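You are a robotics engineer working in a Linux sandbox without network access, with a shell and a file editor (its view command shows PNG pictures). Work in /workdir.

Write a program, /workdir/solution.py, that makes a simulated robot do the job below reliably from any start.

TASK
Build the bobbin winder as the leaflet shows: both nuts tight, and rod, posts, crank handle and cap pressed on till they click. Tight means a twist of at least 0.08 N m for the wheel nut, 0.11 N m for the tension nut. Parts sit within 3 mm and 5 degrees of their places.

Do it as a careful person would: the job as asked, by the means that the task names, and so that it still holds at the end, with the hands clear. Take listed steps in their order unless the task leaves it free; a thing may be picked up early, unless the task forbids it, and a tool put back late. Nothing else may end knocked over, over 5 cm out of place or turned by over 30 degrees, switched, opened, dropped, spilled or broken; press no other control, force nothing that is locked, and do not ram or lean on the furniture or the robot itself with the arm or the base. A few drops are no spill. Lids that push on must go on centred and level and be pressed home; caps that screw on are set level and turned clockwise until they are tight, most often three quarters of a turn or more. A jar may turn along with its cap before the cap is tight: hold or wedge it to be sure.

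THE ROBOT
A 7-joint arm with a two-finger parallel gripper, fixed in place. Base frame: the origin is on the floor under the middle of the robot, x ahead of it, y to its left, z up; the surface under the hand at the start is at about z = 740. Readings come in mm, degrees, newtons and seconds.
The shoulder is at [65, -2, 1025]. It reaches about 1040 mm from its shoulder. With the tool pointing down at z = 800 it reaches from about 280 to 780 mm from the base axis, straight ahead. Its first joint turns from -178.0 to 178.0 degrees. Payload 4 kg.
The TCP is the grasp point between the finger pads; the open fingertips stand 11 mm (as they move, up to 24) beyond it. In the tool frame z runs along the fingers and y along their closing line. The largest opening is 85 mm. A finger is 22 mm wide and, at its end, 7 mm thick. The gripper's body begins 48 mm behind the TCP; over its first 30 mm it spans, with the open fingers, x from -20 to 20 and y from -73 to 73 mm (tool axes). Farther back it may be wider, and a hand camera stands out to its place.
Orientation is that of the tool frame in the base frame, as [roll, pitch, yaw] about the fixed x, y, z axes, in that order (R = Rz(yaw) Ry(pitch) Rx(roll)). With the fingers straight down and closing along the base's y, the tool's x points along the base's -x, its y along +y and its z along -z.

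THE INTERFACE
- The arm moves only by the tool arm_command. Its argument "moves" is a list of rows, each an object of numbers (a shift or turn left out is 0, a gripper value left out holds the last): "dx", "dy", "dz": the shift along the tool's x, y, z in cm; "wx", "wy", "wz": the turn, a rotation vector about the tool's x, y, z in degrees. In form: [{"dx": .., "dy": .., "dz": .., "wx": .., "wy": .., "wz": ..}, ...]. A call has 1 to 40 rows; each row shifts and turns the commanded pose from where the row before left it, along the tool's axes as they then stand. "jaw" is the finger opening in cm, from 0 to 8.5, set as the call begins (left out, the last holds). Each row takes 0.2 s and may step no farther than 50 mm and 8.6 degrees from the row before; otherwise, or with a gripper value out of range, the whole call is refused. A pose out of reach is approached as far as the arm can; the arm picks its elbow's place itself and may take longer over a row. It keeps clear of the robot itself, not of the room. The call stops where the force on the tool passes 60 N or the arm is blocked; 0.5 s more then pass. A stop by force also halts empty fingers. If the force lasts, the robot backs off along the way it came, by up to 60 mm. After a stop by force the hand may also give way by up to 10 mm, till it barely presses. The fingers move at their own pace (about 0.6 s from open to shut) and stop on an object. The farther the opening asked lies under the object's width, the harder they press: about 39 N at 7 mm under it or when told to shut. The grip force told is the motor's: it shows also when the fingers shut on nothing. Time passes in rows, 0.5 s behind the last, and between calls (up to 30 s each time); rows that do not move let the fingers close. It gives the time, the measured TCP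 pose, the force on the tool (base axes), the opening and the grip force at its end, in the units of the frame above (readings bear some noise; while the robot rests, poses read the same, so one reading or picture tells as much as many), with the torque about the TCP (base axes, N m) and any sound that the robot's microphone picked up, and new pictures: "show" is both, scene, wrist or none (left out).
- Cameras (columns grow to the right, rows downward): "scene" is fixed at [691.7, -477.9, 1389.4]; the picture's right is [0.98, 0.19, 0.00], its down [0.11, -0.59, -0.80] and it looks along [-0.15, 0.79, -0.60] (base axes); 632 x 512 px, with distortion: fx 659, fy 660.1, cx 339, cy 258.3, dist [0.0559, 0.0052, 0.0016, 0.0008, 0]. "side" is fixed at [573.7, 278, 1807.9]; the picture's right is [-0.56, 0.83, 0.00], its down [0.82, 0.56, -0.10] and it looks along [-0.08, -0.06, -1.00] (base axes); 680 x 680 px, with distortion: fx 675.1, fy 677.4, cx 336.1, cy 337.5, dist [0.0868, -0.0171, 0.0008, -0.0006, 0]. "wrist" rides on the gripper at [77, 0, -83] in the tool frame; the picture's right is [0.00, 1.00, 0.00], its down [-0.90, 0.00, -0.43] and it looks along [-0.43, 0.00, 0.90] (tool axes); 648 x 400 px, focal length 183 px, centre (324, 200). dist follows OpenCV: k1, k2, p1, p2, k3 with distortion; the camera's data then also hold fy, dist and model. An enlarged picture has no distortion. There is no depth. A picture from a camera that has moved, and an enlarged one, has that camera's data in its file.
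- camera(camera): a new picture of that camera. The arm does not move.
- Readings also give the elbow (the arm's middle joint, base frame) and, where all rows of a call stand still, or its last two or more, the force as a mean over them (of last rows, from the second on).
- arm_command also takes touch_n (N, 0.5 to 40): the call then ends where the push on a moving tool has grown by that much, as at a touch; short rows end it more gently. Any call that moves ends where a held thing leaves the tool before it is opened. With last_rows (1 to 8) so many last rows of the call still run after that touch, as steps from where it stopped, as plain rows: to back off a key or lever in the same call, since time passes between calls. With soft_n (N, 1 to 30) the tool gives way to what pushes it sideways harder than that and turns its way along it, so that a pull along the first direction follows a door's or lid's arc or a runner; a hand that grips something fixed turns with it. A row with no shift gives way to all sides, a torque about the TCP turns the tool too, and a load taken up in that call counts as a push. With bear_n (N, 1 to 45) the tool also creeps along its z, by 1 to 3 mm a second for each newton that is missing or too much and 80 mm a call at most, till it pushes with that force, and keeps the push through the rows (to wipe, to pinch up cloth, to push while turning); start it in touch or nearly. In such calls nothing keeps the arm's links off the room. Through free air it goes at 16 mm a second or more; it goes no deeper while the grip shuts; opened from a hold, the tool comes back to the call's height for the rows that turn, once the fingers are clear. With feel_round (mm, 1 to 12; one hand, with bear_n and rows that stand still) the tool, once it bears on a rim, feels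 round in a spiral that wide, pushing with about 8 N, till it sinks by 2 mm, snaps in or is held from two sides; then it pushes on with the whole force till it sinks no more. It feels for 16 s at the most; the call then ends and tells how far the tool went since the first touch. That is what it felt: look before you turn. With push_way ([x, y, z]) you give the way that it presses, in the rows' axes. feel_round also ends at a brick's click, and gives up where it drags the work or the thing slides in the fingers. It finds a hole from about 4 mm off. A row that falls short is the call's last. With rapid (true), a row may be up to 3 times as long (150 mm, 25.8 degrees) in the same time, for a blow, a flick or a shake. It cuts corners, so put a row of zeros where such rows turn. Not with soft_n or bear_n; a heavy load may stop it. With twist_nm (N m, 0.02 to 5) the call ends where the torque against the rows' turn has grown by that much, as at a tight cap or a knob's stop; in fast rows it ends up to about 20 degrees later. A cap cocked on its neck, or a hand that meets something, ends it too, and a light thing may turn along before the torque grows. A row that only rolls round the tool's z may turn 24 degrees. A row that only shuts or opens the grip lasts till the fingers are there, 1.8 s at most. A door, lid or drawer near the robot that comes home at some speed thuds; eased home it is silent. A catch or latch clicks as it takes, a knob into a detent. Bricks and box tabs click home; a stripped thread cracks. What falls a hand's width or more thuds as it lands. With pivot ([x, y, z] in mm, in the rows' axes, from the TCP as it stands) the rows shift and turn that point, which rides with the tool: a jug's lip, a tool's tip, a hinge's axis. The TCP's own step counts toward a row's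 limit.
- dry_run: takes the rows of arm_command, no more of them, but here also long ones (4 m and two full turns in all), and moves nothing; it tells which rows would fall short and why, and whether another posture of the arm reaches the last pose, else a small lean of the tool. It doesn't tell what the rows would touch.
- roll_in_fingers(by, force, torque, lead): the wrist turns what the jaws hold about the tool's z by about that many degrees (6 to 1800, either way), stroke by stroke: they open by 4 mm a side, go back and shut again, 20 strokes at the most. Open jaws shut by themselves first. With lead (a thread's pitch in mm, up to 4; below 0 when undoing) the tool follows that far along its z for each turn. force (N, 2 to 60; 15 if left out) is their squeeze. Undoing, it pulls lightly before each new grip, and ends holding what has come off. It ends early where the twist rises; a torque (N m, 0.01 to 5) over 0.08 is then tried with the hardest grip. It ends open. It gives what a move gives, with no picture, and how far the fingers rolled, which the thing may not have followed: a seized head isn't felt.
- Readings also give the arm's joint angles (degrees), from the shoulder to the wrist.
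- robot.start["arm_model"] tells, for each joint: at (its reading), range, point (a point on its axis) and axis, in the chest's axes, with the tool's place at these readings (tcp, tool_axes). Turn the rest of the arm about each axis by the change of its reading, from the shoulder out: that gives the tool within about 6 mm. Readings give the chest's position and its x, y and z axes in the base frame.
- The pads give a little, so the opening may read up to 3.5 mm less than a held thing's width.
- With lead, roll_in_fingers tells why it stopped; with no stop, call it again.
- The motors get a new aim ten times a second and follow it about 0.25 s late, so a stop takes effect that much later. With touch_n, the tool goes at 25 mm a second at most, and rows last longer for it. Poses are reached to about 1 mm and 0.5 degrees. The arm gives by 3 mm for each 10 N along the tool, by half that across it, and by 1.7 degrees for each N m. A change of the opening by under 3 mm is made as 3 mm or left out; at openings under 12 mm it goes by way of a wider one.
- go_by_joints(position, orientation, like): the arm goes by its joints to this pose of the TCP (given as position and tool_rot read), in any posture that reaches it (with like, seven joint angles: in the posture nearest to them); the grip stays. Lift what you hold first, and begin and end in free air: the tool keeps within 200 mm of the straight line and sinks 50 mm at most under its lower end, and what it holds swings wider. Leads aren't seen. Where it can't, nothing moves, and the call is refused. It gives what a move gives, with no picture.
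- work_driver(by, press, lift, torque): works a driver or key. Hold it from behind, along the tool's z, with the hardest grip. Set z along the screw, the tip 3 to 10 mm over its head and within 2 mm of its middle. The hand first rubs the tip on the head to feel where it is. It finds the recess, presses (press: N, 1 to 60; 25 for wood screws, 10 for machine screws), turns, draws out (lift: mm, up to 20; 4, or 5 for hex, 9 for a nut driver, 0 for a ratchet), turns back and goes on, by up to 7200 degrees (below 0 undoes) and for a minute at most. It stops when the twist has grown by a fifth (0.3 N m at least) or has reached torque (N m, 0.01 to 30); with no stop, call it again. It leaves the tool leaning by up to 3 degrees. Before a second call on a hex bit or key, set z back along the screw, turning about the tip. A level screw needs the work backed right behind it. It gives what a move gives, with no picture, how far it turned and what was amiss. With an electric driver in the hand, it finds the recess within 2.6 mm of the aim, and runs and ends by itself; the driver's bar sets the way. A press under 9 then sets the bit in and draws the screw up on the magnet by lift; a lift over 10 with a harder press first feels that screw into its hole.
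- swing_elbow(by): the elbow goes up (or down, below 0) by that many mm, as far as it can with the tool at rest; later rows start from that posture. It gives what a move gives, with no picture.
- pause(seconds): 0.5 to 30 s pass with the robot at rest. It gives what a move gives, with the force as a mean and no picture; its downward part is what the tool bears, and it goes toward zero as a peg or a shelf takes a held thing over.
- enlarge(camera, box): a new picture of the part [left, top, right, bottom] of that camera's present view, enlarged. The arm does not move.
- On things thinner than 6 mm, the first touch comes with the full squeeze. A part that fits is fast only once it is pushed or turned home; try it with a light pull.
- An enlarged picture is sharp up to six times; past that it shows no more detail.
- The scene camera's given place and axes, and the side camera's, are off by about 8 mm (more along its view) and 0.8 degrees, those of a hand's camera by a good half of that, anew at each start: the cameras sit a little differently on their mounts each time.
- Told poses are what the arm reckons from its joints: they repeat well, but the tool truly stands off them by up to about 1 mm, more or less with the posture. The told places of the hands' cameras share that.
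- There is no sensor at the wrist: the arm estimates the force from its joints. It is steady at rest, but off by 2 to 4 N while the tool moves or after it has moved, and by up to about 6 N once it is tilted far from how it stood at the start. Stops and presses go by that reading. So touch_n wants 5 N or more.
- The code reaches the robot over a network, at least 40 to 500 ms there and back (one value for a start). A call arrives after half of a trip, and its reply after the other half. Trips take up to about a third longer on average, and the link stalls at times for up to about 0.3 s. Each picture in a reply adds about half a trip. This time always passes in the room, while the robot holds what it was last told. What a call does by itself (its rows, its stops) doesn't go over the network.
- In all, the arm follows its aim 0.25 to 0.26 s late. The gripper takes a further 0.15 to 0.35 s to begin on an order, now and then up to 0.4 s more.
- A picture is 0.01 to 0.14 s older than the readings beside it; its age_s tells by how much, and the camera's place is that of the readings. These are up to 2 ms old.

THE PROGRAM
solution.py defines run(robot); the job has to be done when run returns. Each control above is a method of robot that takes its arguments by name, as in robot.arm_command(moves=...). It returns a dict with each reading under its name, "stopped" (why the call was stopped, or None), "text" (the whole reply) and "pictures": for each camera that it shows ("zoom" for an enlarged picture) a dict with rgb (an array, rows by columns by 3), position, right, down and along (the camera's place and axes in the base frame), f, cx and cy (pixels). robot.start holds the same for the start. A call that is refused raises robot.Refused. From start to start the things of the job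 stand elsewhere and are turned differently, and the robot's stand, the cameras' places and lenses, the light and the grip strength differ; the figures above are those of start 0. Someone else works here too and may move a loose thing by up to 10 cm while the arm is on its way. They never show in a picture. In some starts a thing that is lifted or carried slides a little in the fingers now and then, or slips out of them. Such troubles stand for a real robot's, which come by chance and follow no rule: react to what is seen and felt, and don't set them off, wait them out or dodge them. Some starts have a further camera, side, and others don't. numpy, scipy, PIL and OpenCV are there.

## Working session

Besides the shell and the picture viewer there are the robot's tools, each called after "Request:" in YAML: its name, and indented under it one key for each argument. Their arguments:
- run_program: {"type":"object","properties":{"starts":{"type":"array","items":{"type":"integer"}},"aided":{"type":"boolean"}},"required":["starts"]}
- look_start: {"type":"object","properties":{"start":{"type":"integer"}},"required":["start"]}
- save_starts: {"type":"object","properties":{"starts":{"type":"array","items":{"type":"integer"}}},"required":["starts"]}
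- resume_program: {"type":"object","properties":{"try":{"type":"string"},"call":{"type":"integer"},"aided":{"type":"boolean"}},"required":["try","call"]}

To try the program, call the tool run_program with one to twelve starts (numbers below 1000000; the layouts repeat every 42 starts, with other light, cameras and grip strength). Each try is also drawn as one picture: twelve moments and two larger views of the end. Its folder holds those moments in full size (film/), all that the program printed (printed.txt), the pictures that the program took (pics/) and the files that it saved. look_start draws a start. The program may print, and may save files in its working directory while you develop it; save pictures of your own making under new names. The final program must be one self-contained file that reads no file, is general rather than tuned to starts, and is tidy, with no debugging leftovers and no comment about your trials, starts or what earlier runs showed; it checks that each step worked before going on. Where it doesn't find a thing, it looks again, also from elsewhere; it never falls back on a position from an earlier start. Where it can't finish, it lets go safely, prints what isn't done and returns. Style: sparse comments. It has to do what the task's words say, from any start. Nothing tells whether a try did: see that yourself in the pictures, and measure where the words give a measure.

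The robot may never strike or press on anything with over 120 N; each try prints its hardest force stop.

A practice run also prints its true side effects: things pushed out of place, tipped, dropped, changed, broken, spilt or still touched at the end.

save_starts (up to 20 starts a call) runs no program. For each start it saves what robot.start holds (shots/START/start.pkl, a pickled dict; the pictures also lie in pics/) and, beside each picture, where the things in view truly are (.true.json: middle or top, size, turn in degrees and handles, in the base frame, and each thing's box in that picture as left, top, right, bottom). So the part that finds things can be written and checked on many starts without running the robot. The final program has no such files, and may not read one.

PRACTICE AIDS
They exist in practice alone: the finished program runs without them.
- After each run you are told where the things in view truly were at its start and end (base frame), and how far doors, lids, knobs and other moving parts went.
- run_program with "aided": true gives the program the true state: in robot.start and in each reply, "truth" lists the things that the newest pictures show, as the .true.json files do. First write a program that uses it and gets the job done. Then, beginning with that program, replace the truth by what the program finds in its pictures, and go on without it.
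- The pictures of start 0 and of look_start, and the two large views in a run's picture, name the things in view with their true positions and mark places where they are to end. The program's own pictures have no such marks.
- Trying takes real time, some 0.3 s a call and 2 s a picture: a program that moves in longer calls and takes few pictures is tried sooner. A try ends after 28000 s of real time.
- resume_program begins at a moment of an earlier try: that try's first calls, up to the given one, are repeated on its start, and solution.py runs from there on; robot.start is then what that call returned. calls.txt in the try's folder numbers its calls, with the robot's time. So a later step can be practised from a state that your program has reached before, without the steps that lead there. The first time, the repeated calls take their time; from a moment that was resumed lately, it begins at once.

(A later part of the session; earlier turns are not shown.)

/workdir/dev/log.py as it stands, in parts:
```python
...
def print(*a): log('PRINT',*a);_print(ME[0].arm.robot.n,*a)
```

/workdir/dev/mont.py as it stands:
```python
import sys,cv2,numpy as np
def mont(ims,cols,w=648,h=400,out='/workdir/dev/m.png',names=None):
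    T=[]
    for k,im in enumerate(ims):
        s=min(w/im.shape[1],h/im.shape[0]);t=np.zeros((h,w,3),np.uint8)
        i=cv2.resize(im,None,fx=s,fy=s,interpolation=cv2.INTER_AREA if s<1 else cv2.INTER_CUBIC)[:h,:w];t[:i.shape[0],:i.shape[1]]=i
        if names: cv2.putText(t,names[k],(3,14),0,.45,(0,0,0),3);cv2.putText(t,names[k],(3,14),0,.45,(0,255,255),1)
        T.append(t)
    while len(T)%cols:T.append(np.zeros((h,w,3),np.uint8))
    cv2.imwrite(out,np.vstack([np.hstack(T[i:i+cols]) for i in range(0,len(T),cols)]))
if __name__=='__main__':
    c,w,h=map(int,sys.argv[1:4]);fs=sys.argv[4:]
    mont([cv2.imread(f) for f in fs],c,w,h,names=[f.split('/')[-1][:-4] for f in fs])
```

```bash
cd /workdir && cat dev/log.py dev/wrap.py dev/x2.py dev/res.sh dev/lg.sh dev/odd.py dev/build.py; ls dev
```

```text
import traceback
LOG=[];NPIC=[0];ME=[None]
def log(*a):
    s=' '.join(('%.2f'%x if isinstance(x,(float,np.floating)) else str(x)) for x in a)
    with open('log.txt','a') as f: f.write('%d %.0f %s\n'%(ME[0].arm.robot.n,ME[0].arm.robot.t,s))
def dbg(views,things,tag):
    ims=[]
    for v in views:
        k=300/len(v.rgb);im=cv2.resize(v.rgb[:,:,::-1],(300,300),interpolation=cv2.INTER_CUBIC if k>1 else cv2.INTER_AREA);im=np.clip(im*(210/max(np.percentile(im,97),30)),0,255).astype('uint8')
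        for t,c in zip(things,((0,255,0),(0,0,255))):
            for u in Trace(t.shape,t.pose,v,step=float(round(t.shape.reach/6))).pixels: cv2.circle(im,tuple(int(round(((x+.5)*k-.5)*16)) for x in u),10,c,-1,cv2.LINE_AA,4)
        ims.append(im)
    cv2.imwrite('d%04d_%s.jpg'%(ME[0].arm.robot.n,tag),np.hstack(ims))
class Counted:
    def __init__(s,r,n=0): s.r=r;s.n=n;s.t=r.start.get('t',0);s.start=r.start;s.Refused=r.Refused
    def __getattr__(s,k):
        def f(**kw):
            s.n+=1;r=getattr(s.r,k)(**kw);s.t=r.get('t',s.t)
            h=[l for l in r['text'].split('\n') if l.startswith('heard') or 'out of reach' in l]
            if k=='roll_in_fingers': log('   roll',kw,r.get('fingers rolled'),np.array(r['position']),r['joint angles'][6],r['stopped'],h)
            elif r['stopped'] or h: log('   stop',k,(r['stopped'] or '').split(';')[0].replace('the force on the tool changed by as much as was asked','touch'),h,np.array(r.get('ft_force')))
            return r
        return f
def hook(cls,name,after=None,before=None):
    old=getattr(cls,name)
    def f(s,*a,**k):
        b=before(s,*a,**k) if before else None
        r=old(s,*a,**k)
        if after: after(s,r,b,*a,**k)
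        return r
    setattr(cls,name,f)
GS=[]
_gi=Guess.__init__
def gi(s,shape,pose,views,*a,**k): _gi(s,shape,pose,views,*a,**k);GS.append((s,views));del GS[:-2]
Guess.__init__=gi
def gbest(shape): return max((g for g in GS if g[0].shape is shape and g[1] is GS[-1][1]),key=lambda g:g[0].score)
_ins=Scout.inspect
def ins(s,t,*a):
    m=t.middle
    try: return _ins(s,t,*a)
    finally:
        if GS and GS[-1][0].shape is t.shape: g,v=gbest(t.shape);log(' inspect',t.shape.name,g.middle.round(),'moved',g.middle-m,'tilt',round(angle(g.axis,Z)),'a',g.agreement);dbg(v,[g],'see')
Scout.inspect=ins
hook(Handler,'take',lambda s,r,b,t,p:log('  took',s.width,s.arm.opening,s.arm.squeeze),lambda s,t,p:log('  plan',p.cost,'tilts',round(angle(p.take.pose[:3,2],-Z)),round(angle(p.leave.pose[:3,2],-Z)),'w',p.width,p.take.opening,p.leave.opening,'drop',p.drop,'held',(inv(p.leave.pose)@p.goal.pose)[:3,3],'q',posture(p.take.pose).round(),posture(p.leave.pose).round()))
def rg(s,r,b):
    (a,v),(c,_)=GS;T=s.arm.pose;mid=lambda p:carry(p,Z*a.shape.height/2)
    f=lambda g:'%s %.1fdeg s%d a%.2f'%(mid(inv(T)@g.pose)-mid(b),np.degrees(np.cross(b[:3,2],(inv(T)@g.pose)[:3,2])[1]),g.score,g.agreement)
    log('  held',f(a),'|',f(c),'SLID'*int(norm(T@s.held.pose-a.pose)>1e-3));dbg(v,[a,c] if norm(T@s.held.pose-a.pose)>1e-3 else [a],'held')
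hook(Handler,'regauge',rg,lambda s:s.held.pose)
hook(Handler,'refit_base',lambda s,r,b,p:log('  base',carry(s.room.base.pose@inv(b),p)-p,'z',s.room.base.place[2]),lambda s,p:s.room.base.pose)
hook(Handler,'lower',lambda s,r,b,p,*a:log('  lower',a,s.arm.pose[:3,3]-p[:3,3],'F',s.arm.force-b),lambda s,*a:s.arm.force)
def ck(s,r,b,t,*a,**k): g,v=gbest(t.shape);log(' check',t.shape.name,r,g.place-t.place,'a',g.agreement,*(['yaw',wrap(bearing(g.pose[:3,0])-bearing(s.room.base.pose[:3,0]))] if t.shape is WHEEL else []));dbg(v,[g],'check')
hook(Handler,'check',ck)
hook(Scout,'search',lambda s,r,b,*a,**k:log('survey missing',[x.name for x in s.missing()],[(t.shape.name,round(angle(t.axis,Z))) for t in s.room.loose if t.axis[2]<.9],'cpu',time.process_time()))
def state(s,step):
    k=[x is step for x in STEPS].index(True);a=s.arm;log('STEP',k,step.shape.name,'cpu',time.process_time())
    pickle.dump(dict(room=pack_room(s.room),mount=a.mount,aim=a.aim,k=k,n=a.robot.n),open('state%02d%s.pkl'%(k,'_%d'%a.robot.n if os.path.exists('state%02d.pkl'%k) else ''),'wb'))
hook(Builder,'do',None,state)
def pan(s,r,b,*a):
    if DUMP: pickle.dump(dict(room=pack_room(s.room),mount=s.arm.mount,pan=[pack(v) for v in r]),open('survey%d.pkl'%s.arm.robot.n,'wb'))
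DUMP=True
hook(Scout,'panoramas',pan)
def resumed(robot,path):
    d=pickle.load(open('/workdir/runs/'+path,'rb'));robot=Counted(robot,d['n']);robot.start=robot.arm_command(moves=[{}],show='wrist')
    s=ME[0]=Builder(robot);s.room=unpack_room(d['room']);s.arm.mount=d['mount'];s.arm.aim=d['aim'];s.to_do=STEPS[d['k']:];return s,d['k']
_print=print
def print(*a): log('PRINT',*a);_print(ME[0].arm.robot.n,*a)
import pickle,time,sys,os
np.set_printoptions(precision=2,suppress=True,linewidth=200)
def pack(v): return dict(png=cv2.imencode('.png',v.rgb)[1],pose=v.pose,focal=v.focal,centre=v.centre,blinds=[(b.pose,b.half) for b in v.blinds])
def unpack(d): return View(cv2.imdecode(d['png'],1),d['pose'],d['focal'],d['centre'],[Solid(*b) for b in d['blinds']])
SHAPES={s.name:s for s in KIT+[BASE,RACK,TABLE,LEAFLET]}
def pack_room(r): return [[(t.shape.name,t.pose) for t in g] for g in ([r.table,r.base,r.rack,r.leaflet],r.loose,r.built)]+[r.white]
def unpack_room(d):
    r=Room();(r.table,r.base,r.rack,r.leaflet),r.loose,r.built=[[Thing(SHAPES[n],p) for n,p in g] for g in d[:3]];r.white=d[3] if len(d)>3 else None;return r
def run(robot):
    s=ME[0]=Builder(Counted(robot))
    try: s.build()
    except Exception: log(traceback.format_exc());print(traceback.format_exc()[-200:])
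#!/bin/bash
# res.sh RUN K [extra python]: builds a resume program and prints the call number
cd /workdir
cat > dev/x3.py <<F
def run(robot):
    s,k=resumed(robot,'$1/state$2.pkl')
    try:
        $3
        for st in STEPS[k:${4:-19}]: s.persist(s.do,st)
    except Exception: log(traceback.format_exc());print(traceback.format_exc()[-200:])
F
python3 dev/build.py dev/wrap.py dev/log.py dev/x3.py
python3 -c "import pickle;print(pickle.load(open('runs/$1/state$2.pkl','rb'))['n'])"
#!/bin/bash
grep -v '^  File\|^    \|lower (4, 8)\|lower (3, 9)\|touch.* \[\] ' /workdir/runs/$1/log.txt | cut -c1-170
import sys,re,glob,numpy as np
for d in sorted(sum((glob.glob('/workdir/runs/'+a+('*' if '_' not in a else '')) for a in sys.argv[1:]),[])):
    print('==',d.split('/')[-1]);step='';tries=[];n0=0
    def flush():
        if len(tries)>1: print(n0,step,'tries',' '.join(tries))
        tries.clear()
    for l in open(d+'/log.txt'):
        l=re.sub(' +',' ',l.strip());v=[np.array(x.split(),float) for x in re.findall(r'\[([-\d. e+]+)\]',l)];w=l.split();odd=False
        if len(w)<3: continue
        if w[2] in('STEP','PRINT'): flush()
        if w[2]=='STEP': step=' '.join(w[3:-2])
        elif w[2]=='held': odd='SLID' in l or abs(v[0]).max()>1.2 or float(re.search(r' a(-?[\d.]+)',l)[1])<.22
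        elif w[2]=='lower' and '(1.2, 7)' in l: n0=w[0] if not tries else n0;tries.append('%.1f'%v[0][2]);odd=abs(v[0][:2]).max()>1.8
        elif w[2]=='lower': odd='(1.2, 12)' in l
        elif w[2]=='check': odd='None' in l or float(re.search(r' a (-?[\d.]+)',l)[1])<.33 or abs(v[0][:2]).max()>1.8
        elif w[2]=='inspect': odd=float(w[-1])<.31 or abs(v[1]).max()>4
        elif w[2]=='base': odd=abs(v[0]).max()>1.8
        elif w[2]=='survey': odd='missing []' not in l
        elif w[2]=='stop': odd='touch' not in l and 'snap' not in l
        elif w[2] in('PRINT','Traceback'): odd='built' not in l
        if odd: print(w[0],'<%s>'%step,' '.join(w[2:])[:130])
    flush()
import glob,sys
def source(): return '\n\n'.join(open(f).read().rstrip()+'\n' for f in sorted(glob.glob('/workdir/src/*.py')))
if __name__=='__main__':
    s=source();open('/workdir/dev/lib.py','w').write(s+open('/workdir/dev/wrap.py').read())
    for f in sys.argv[1:]: s+='\n\n'+open(f).read()
    open('/workdir/solution.py','w').write(s)
__pycache__
build.py
cal0.pkl
cal0.py
cal1.py
core0.py
data.py
k.py
leaf.png
leaf.py
lg.sh
lib.py
log.py
m.jpg
m.png
m1.png
m2.png
meas.py
meas2.py
meas3.py
mont.py
odd.py
ortho.py
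prof.py
prof2.py
res.sh
stat.py
t1.py
t10.py
t11.py
t12.py
t13.py
t14.py
t2.py
t3.py
t4.py
t5.py
t6.py
t7.py
t8.py
t9.py
trace.py
vis0.py
wrap.py
x0.py
x1.py
x2.py
x3.py
```

```bash
cd /workdir && cat dev/data.py; python3 dev/odd.py 032 | cut -c1-150
```

```text
from lib import *
from mont import mont
import json,glob
STARTS=[0,1,2,3,4,5,7,10,12,16,17,18]
def load(k):
    d=pickle.load(open(sorted(glob.glob(f'/workdir/runs/*_start{k}/survey.pkl'))[-1],'rb'))
    return unpack_room(d['room']),[unpack(v) for v in d['pan']],d
def truth(k):
    t=json.load(open(glob.glob(f'/workdir/shots/{k}/pics/000_s*.true.json')[-1]));return t['things'] if isinstance(t,dict) else t
def draw(sh,T,v,step=1.5,k=1,solids=()):
    im=cv2.resize(v.rgb[:,:,::-1],None,fx=k,fy=k,interpolation=cv2.INTER_CUBIC);im=np.clip(im*(200/np.percentile(im,97)),0,255).astype('uint8')
    if sh:
      for u in Trace(sh,T,v,solids,step=step).pixels: cv2.circle(im,tuple(int(round(((x+.5)*k-.5)*16)) for x in u),10,(0,255,0),-1,cv2.LINE_AA,4)
    return im
def furnished(k):
    room,V,d=load(k);W=[v.shrunk(4) for v in V];f=f'/tmp/room{k}.pkl'
    if os.path.exists(f): return unpack_room(pickle.load(open(f,'rb'))),V,W
    room.leaflet=find_leaflet(room.table,W);room.fit_furniture(W);pickle.dump(pack_room(room),open(f,'wb'));return room,V,W
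class Run:
    def __init__(s,name):
        s.d='/workdir/runs/'+name;calls=[l.split() for l in open(s.d+'/calls.txt') if l[0].isdigit()]
        ns=[int(c[0]) for c in calls if c[3] in('camera','enlarge')]
        fs=sorted((f for f in glob.glob(s.d+'/pics/*.png') if '/000_' not in f),key=lambda f:int(f.split('/')[-1].split('_')[0]))
        s.pic=dict(zip(ns[::-1],fs[::-1]));s.log=[l for l in open(s.d+'/log.txt') if l[0].isdigit()]
        s.states=sorted((pickle.load(open(f,'rb')) for f in glob.glob(s.d+'/state*.pkl')),key=lambda d:d['n']);assert len(ns)>=len(fs)-1,(len(ns),len(fs))
    def state(s,n): return [d for d in s.states if d['n']<n][-1]
    def view(s,n,opening=85):
        f=s.pic[n];j=json.load(open(f[:-3]+'json'));told=camera_pose(j);tool=told@inv(LENS)
        v=View(cv2.imread(f)[:,:,::-1].copy(),told@s.states[0]['mount'],j['f'],(j['cx']-.5,j['cy']-.5),hand_solids(tool,opening));v.tool=tool;return v
== 032_start1
376 <5 crank handle> stop arm_command stopped in row 4: the held thing left the tool [] [ 0.6 -0.3 0.6]
376 <5 crank handle> PRINT Setback: stopped in row 4: the held thing left the tool; the commanded pose is now the measured one.
585 6 tension disc tries 39.0 39.2 0.1
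625 <7 tension disc> held [ 0.26 -0.03 0. ] 0.0deg s-1 a0.12 | [-3.59 -0.24 2.29] -5.6deg s33 a0.44 SLID
633 <7 tension disc> lower (1.2, 12) [-0.01 -0.66 26.28] F [ 0.1 0.4 -1. ]
642 <7 tension disc> check tension disc None [-0.05 0.61 -4.09] a 0.56
642 <7 tension disc> PRINT Setback: the tension disc is not at its place.
755 <7 tension disc> PRINT Setback: there is no way to take the tension disc.
900 <7 tension disc> PRINT Setback: there is no way to take the tension disc.
1005 <7 tension disc> PRINT Setback: there is no way to take the tension disc.
1130 <7 tension disc> PRINT Setback: there is no way to take the tension disc.
1242 <7 tension disc> PRINT Setback: there is no way to take the tension disc.
1242 <7 tension disc> PRINT Not done: tension disc, tension spring, tension nut, white post, red post, spool rod, spool seat, large spool, cap, metal 
== 032_start2
592 10 white post tries 11.9 12.4 2.6
659 11 red post tries 12.2 13.2 2.6
723 12 spool rod tries 11.6 11.6 1.9
== 032_start3
174 <1 brass collar> stop arm_command stopped in row 1: the held thing left the tool [] [0.5 0.5 0.3]
174 <1 brass collar> PRINT Setback: stopped in row 1: the held thing left the tool; the commanded pose is now the measured one.
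339 <2 drive wheel> stop arm_command stopped in row 2: the held thing left the tool [] [-0.8 -0.6 0.3]
339 <2 drive wheel> PRINT Setback: stopped in row 2: the held thing left the tool; the commanded pose is now the measured one.
521 <4 wheel nut> PRINT Setback: the fingers met something beside the wheel nut.
673 <4 wheel nut> base [-0.83 2.09 -0.12] z 762.14
700 <4 wheel nut> check wheel nut 6.12 [-0.1 -1.97 6.12] a 0.57
713 <4 wheel nut> check wheel nut -0.62 [-0.01 -1.95 -0.62] a 0.51
677 4 wheel nut tries 7.5 7.7 2.4
719 <5 crank handle> check drive wheel 0.47 [ 0.51 -2.25 0.47] a 0.54 yaw 155.80
748 <5 crank handle> check drive wheel 0.51 [ 0.63 -2.14 0.51] a 0.55 yaw 0.71
770 <5 crank handle> base [ 1.29 -2.14 0.03] z 762.17
916 <9 tension nut> held [ 1.05 -0.04 0. ] 0.0deg s16 a0.32 | [-3.85 0.03 7.22] -5.2deg s31 a0.42 SLID
922 9 tension nut tries 9.5 9.8 9.7 10.0 9.9 9.7 9.8 9.9 9.9 9.7 9.7 10.0 9.7 9.6 9.3 9.5 9.6 9.7
1044 <9 tension nut> PRINT Setback: the tension nut would not go on.
1213 10 white post tries 13.5 13.4 2.9
1406 14 large spool tries 69.6 69.6 0.8
1565 <18 metal bobbin> held [ 1.84 -0.02 0. ] 0.0deg s-3 a0.12 | [ 0.2 0.04 -6.42] -1.0deg s60 a0.59 SLID
== 032_start4
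223 <2 drive wheel> inspect drive wheel [675. 5. 752.] moved [10.05 9.92 0.04] tilt 0 a 0.01
223 <2 drive wheel> PRINT Setback: the drive wheel is not where it was.
756 11 red post tries 11.5 12.3 12.3 12.2 2.1
1015 <17 metal bobbin> held [ 0.91 -0.84 0. ] -0.0deg s3 a0.17 | [ 2.6 -0.02 0.62] -0.8deg s72 a0.64
1021 <17 metal bobbin> held [2.13 0.58 0. ] 0.0deg s59 a0.55 | [1.79 0.78 0.58] -0.5deg s62 a0.57
== 032_start5
220 <2 drive wheel> held [ 0.63 -0.27 0. ] -0.2deg s29 a0.21 | [-0.28 -0.05 4.42] 0.2deg s252 a0.55 SLID
447 <7 tension disc> held [-0.54 0. -0. ] -0.0deg s-7 a0.07 | [ 2.83 -0.13 -6.22] 2.7deg s38 a0.49 SLID
504 <7 tension disc> lower (1.2, 12) [ 0.43 -0.79 6.63] F [-0.5 -0.3 -0.2]
452 7 tension disc tries 35.3 35.2 35.4 35.4 35.5 35.5 35.1 35.1 6.6
773 <13 spool seat> stop arm_command stopped in row 7: the held thing left the tool [] [ 0.7 -0.4 1.8]
773 <13 spool seat> PRINT Setback: stopped in row 7: the held thing left the tool; the commanded pose is now the measured one.
979 <15 cap> held [-0.27 -0.14 -0. ] -0.0deg s2 a0.01 | [ 1.18 -0.15 -3.24] -22.9deg s39 a0.43 SLID
981 <15 cap> base [ 2.29 -2.29 0.03] z 761.48
984 15 cap tries 15.0 16.0 15.1 15.7 15.3 15.3 15.7 14.7 15.4 15.1 14.6 13.9 13.5 9.8 9.6 14.2 14.7 15.2
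1095 <15 cap> PRINT Setback: the cap would not go on.
1229 <15 cap> base [ 2.03 -2.67 0.04] z 761.60
1233 15 cap tries 11.3 11.2 11.3 11.3 11.4 11.0 11.1 11.3 11.2 11.2 11.2 11.2 11.2 10.4 11.2 11.1 11.1 11.0
1355 <15 cap> PRINT Setback: the cap would not go on.
1566 <16 metal bobbin> held [0.2 0.15 0. ] -0.0deg s-21 a-0.01 | [-1.68 0.1 -3.23] -2.3deg s52 a0.54 SLID
1572 16 metal bobbin tries 11.0 10.9 1.0
1613 <17 metal bobbin> held [-1.24 0.07 -0.01] 0.2deg s34 a0.39 | [ 0.21 0.01 -2.63] -0.7deg s57 a0.56 SLID
== 032_start6
181 <1 brass collar> inspect brass collar [338. 212. 761.] moved [-6.89 7.02 0.04] tilt 0 a 0.02
181 <1 brass collar> PRINT Setback: the brass collar is not where it was.
718 10 white post tries 13.1 13.3 2.4
```

View /workdir/dev/leaf.png

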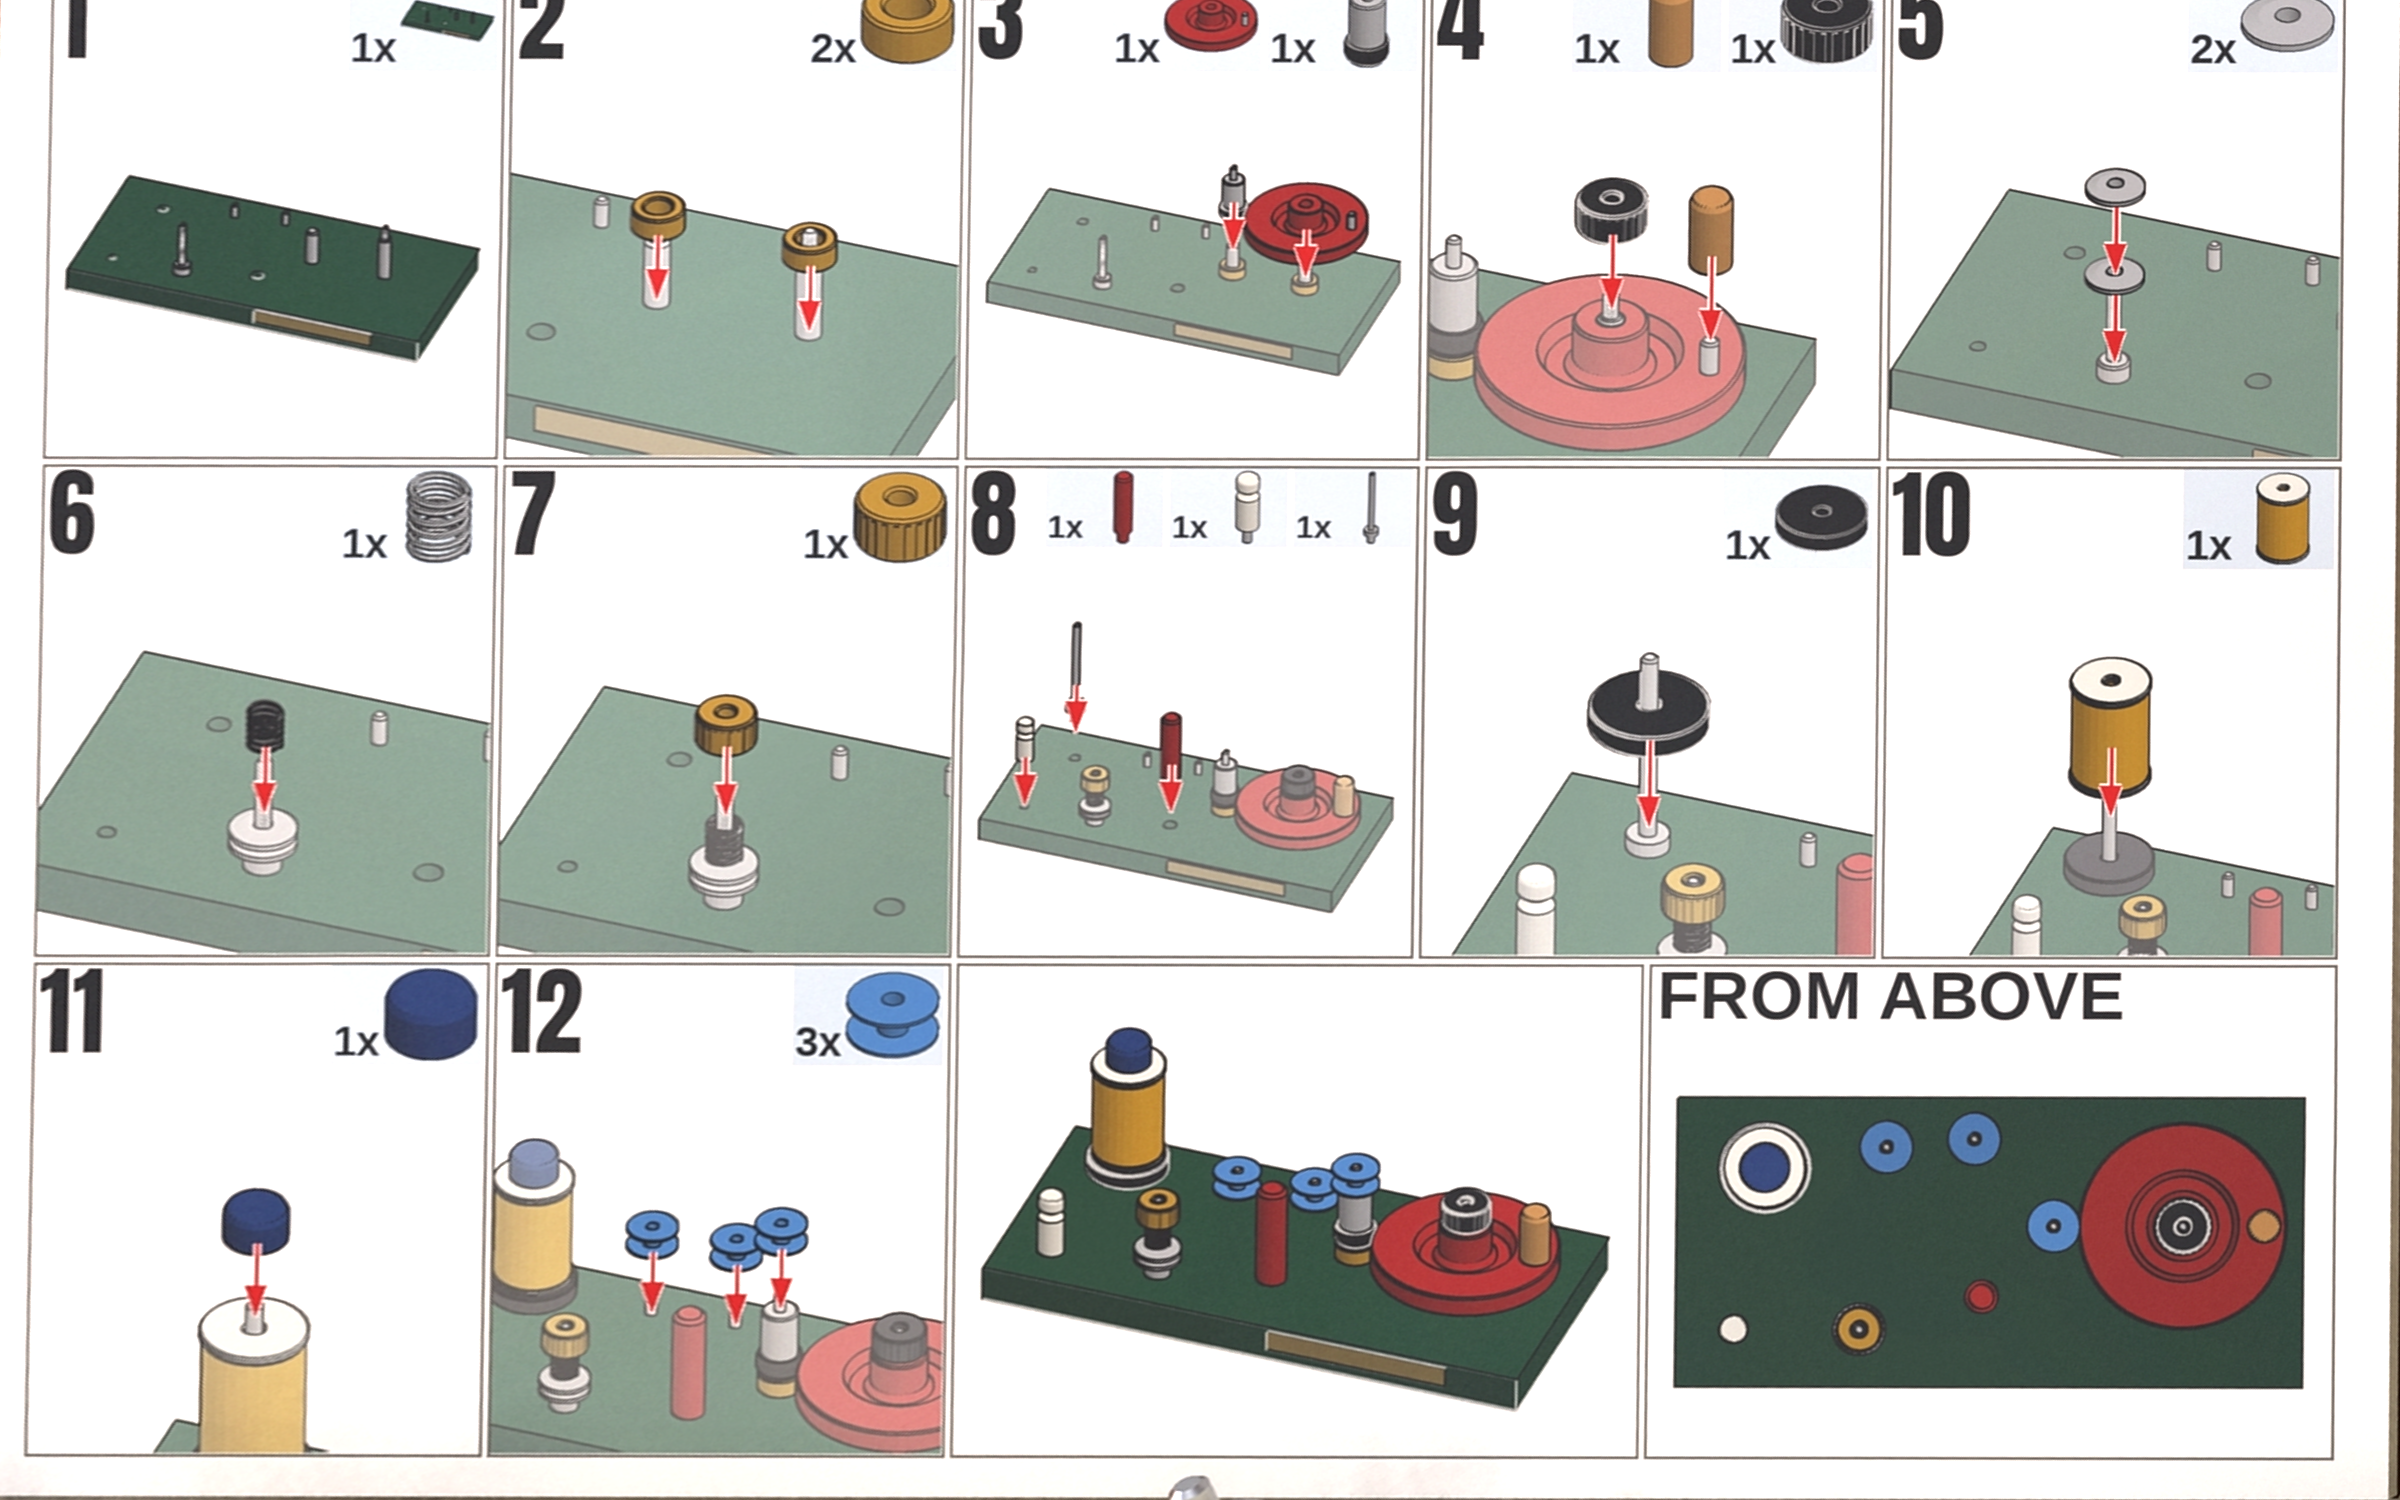

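```bash
cd /workdir && for x in "032_start1 376" "032_start3 174" "032_start3 339" "032_start5 773"; do set -- $x; echo "== $x"; awk -v n=$2 '$1>=n-14 && $1<=n+125' runs/$1/log.txt | grep -E "inspect|plan|took|held thing|survey" | cut -c1-150| grep -v PRINT; awk -v n=$2 '$1>=n-6 && $1<=n' runs/$1/calls.txt | cut -c1-110; done
```

```text
== 032_start1 376
369 756  inspect crank handle [  95. -554.  748.] moved [ 0.17  0.06 -0.11] tilt 90 a 0.53
369 756   plan 3.52 tilts 37 53 w 16 27.00 27.00 drop 0 held [10.29 -0.   32.5 ] q [-106.   60.   -0.   74.  -39.   66.  132.] [-100.   69.   -0.   54
375 768   took 15.50 15.50 32.90
376 770    stop arm_command stopped in row 4: the held thing left the tool [] [ 0.6 -0.3  0.6]
496 867 survey missing [] [('crank handle', 90), ('white post', 90)] cpu 60.07
370 760.7 s arm_command
371 763.1 s arm_command
372 764.5 s arm_command
373 766.1 s pause
374 766.5 s enlarge
375 768.3 s arm_command
376 769.6 s arm_command
== 032_start3 174
166 177  inspect brass collar [347. -30. 745.] moved [-0.45 -0.25 -0.64] tilt 0 a 0.63
166 177   plan 1.67 tilts 12 12 w 21.00 32.00 32.00 drop 0 held [ 6.7   0.   26.82] q [ -6.  36.  -0. 124.  -0.  32.  -1.] [-24.  45.  -0.  91. -15.  
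172 185   took 20.40 20.40 32.30
174 187    stop arm_command stopped in row 1: the held thing left the tool [] [0.5 0.5 0.3]
287 248 survey missing [] [('crank handle', 90), ('tension nut', 90), ('white post', 90)] cpu 53.21
294 280  inspect brass collar [419.   0. 746.] moved [0.14 0.2  0.28] tilt 0 a 0.61
294 280   plan 1.49 tilts 12 12 w 21.00 32.00 32.00 drop 0 held [ 4.54  0.   26.26] q [  2.  40.   0. 111.   4.  40.   9.] [-16.  50.  -0.  81.   3.  
168 181.2 s arm_command
169 182.3 s arm_command
170 183.7 s pause
171 183.7 s enlarge
172 185.2 s arm_command
173 186.1 s arm_command
174 186.6 s arm_command
== 032_start3 339
332 329  inspect drive wheel [ 350. -306.  753.] moved [ 0.24 -0.59 -0.24] tilt 0 a 0.58
332 329   plan 0.64 tilts 0 0 w 28 39.00 39.00 drop 0 held [ 0.    0.   37.68] q [-47.  38.  -0. 111.  -0.  31. -58.] [-10.  39.  -0.  99.  -0.  42. -
338 338   took 26.70 26.70 32.00
339 339    stop arm_command stopped in row 2: the held thing left the tool [] [-0.8 -0.6  0.3]
442 389 survey missing [] [('crank handle', 90), ('tension nut', 90), ('white post', 90)] cpu 75.99
449 419  inspect drive wheel [ 358. -312.  753.] moved [ 0.34 -0.66 -0.67] tilt 0 a 0.57
449 419   plan 0.61 tilts 0 0 w 28 39.00 39.00 drop 0 held [ 0.    0.   37.68] q [-46.  39.  -0. 109.  -0.  32. -66.] [-10.  39.  -0.  99.  -0.  42. -
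455 429   took 26.70 26.70 32.00
333 331.4 s arm_command
334 333.3 s arm_command
335 334.5 s arm_command
336 335.8 s pause
337 335.9 s enlarge
338 337.7 s arm_command
339 338.9 s arm_command
== 032_start5 773
765 1482  inspect spool seat [ 641. -129.  744.] moved [-0.32  0.24 -0.68] tilt 0 a 0.67
765 1482   plan 2.68 tilts 31 31 w 44.00 55.00 55.00 drop 0 held [ 9.49 -0.   24.16] q [ 3. 62.  0. 65. 32. 67. 56.] [ 8. 63.  0. 57.  0. 91.  0.]
771 1495   took 43.50 43.50 32.70
773 1499    stop arm_command stopped in row 7: the held thing left the tool [] [ 0.7 -0.4  1.8]
895 1571 survey missing [] [] cpu 71.26
767 1490.1 s arm_command
768 1491.9 s arm_command
769 1493.4 s pause
770 1493.6 s enlarge
771 1495.2 s arm_command
772 1496.5 s arm_command
773 1498.6 s arm_command
```

```bash
cd /workdir && awk '$1>=510 && $1<=522' runs/032_start3/log.txt | cut -c1-220; grep -h "lower (3, 9)" runs/032*/log.txt | python3 -c "
import sys,re,numpy as np
v=np.array([np.array(re.findall(r'\[([-\d. e+]+)\]',l)[0].split(),float) for l in sys.stdin]);print(len(v),v.mean(0),v.std(0),np.sort(v[:,2])[[0,1,2,-4,-3,-2,-1]],np.sort(np.hypot(v[:,0],v[:,1]))[-5:])"
grep -h " check " runs/032_start{2,4,6}/log.txt | python3 -c "
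import sys,re,numpy as np,collections
D=collections.defaultdict(list)
for l in sys.stdin: D[' '.join(l.split()[3:5]) if 'cap' not in l else 'cap'].append(np.hypot(*np.array(re.findall(r'\[([-\d. e+]+)\]',l)[0].split(),float)[:2]))
for k,v in D.items(): print(k,np.round(v,1))"
python3 - <<'E'
import re,glob,numpy as np,collections
A=collections.defaultdict(list);B=collections.defaultdict(list)
for f in glob.glob('/workdir/runs/032*/log.txt'):
    k=0
    for l in open(f):
        w=l.split()
        if len(w)<3: continue
        if w[2]=='STEP': s=' '.join(w[4:-2])
        if w[2]=='plan': k=0
        if w[2]=='held':
            k+=1
            if 'SLID' not in l and k<3: (A if k==1 else B)[s].append(float(re.findall(r'\[([-\d. e+]+)\]',l)[0].split()[0]))
for s in A: print('%-15s first %.2f %.2f second %.2f %.2f'%(s,np.mean(A[s]),np.std(A[s]),np.mean(B[s]),np.std(B[s])))
E
```

```text
510 512  check tyred spindle -0.49 [-0.3  -0.25 -0.49] a 0.48
510 512 STEP 4 wheel nut cpu 78.66
518 523  inspect wheel nut [663. 214. 747.] moved [-0.02  0.46  0.02] tilt 0 a 0.60
518 523   plan 0.49 tilts 0 0 w 26.00 37.00 37.00 drop 0 held [ 0.    0.   24.89] q [20. 61.  0. 59. -0. 60. -4.] [-10.  37.  -0.  98.  -0.  45. -81.]
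520 529   lower (3, 9) [ 0.85 -0.07  1.94] F [-1.9 -0.9  1.3]
521 530 PRINT Setback: the fingers met something beside the wheel nut.
137 [-0.00941606 -0.00313869 -0.20364964] [0.40232312 0.33383582 0.5427705 ] [-1.7  -1.46 -1.23  0.94  0.98  1.04  1.94] [0.91394748 0.96260064 0.96747093 1.07004673 1.09786156]
brass collar [0.2 0.3 0.3 0.6 0.3 0.1]
drive wheel [0.6 0.3 0.4 1.5 0.6 0.8 0.5 0.7]
tyred spindle [0.2 0.5 0.4]
wheel nut [0.3 0.3 0.2 0.5 0.7 0.8]
crank handle [0.8 0.6 0.1 0.3 0.2 0.1 0.3 0.8 0.9 0.1 0. ]
tension disc [0.8 0.3 0.3 0.5 0.9 0.4]
tension spring [0.5 0.9 1. ]
tension nut [0.2 0.2 0.2 0.7 0.5 0.4]
white post [0.2 0.1 0.1 0.1 0.2 0.5]
red post [0.8 0.6 0.1 0.2 0.6 0.4]
spool rod [0.5 0.3 0.6 0.2 0.4 0.4]
spool seat [0.4 0.5 0.2]
large spool [0.4 0.3 1. ]
cap [0.3 0.5 0.4 0.2 0.3 0.1]
metal bobbin [0.3 0.4 0.9 0.4 0.1 0.3 0.4 0.5 0.3]
brass collar    first -0.07 0.24 second -0.03 0.02
drive wheel     first 0.01 0.31 second 0.06 0.40
tyred spindle   first -0.22 0.30 second -0.11 0.20
wheel nut       first -0.09 0.12 second -0.01 0.04
crank handle    first 0.40 0.34 second -0.01 0.09
tension disc    first 0.01 0.29 second -0.13 0.25
tension spring  first 0.13 0.23 second 0.09 0.05
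tension nut     first -0.13 0.23 second 0.01 0.07
white post      first 0.05 0.26 second 0.00 0.13
red post        first -0.03 0.19 second 0.17 0.36
spool rod       first 0.19 0.29 second 0.18 0.26
spool seat      first -0.17 0.28 second -0.06 0.08
large spool     first -0.34 0.34 second -0.04 0.08
cap             first -0.14 0.28 second -0.12 0.16
metal bobbin    first -0.05 0.42 second 0.16 0.60
```

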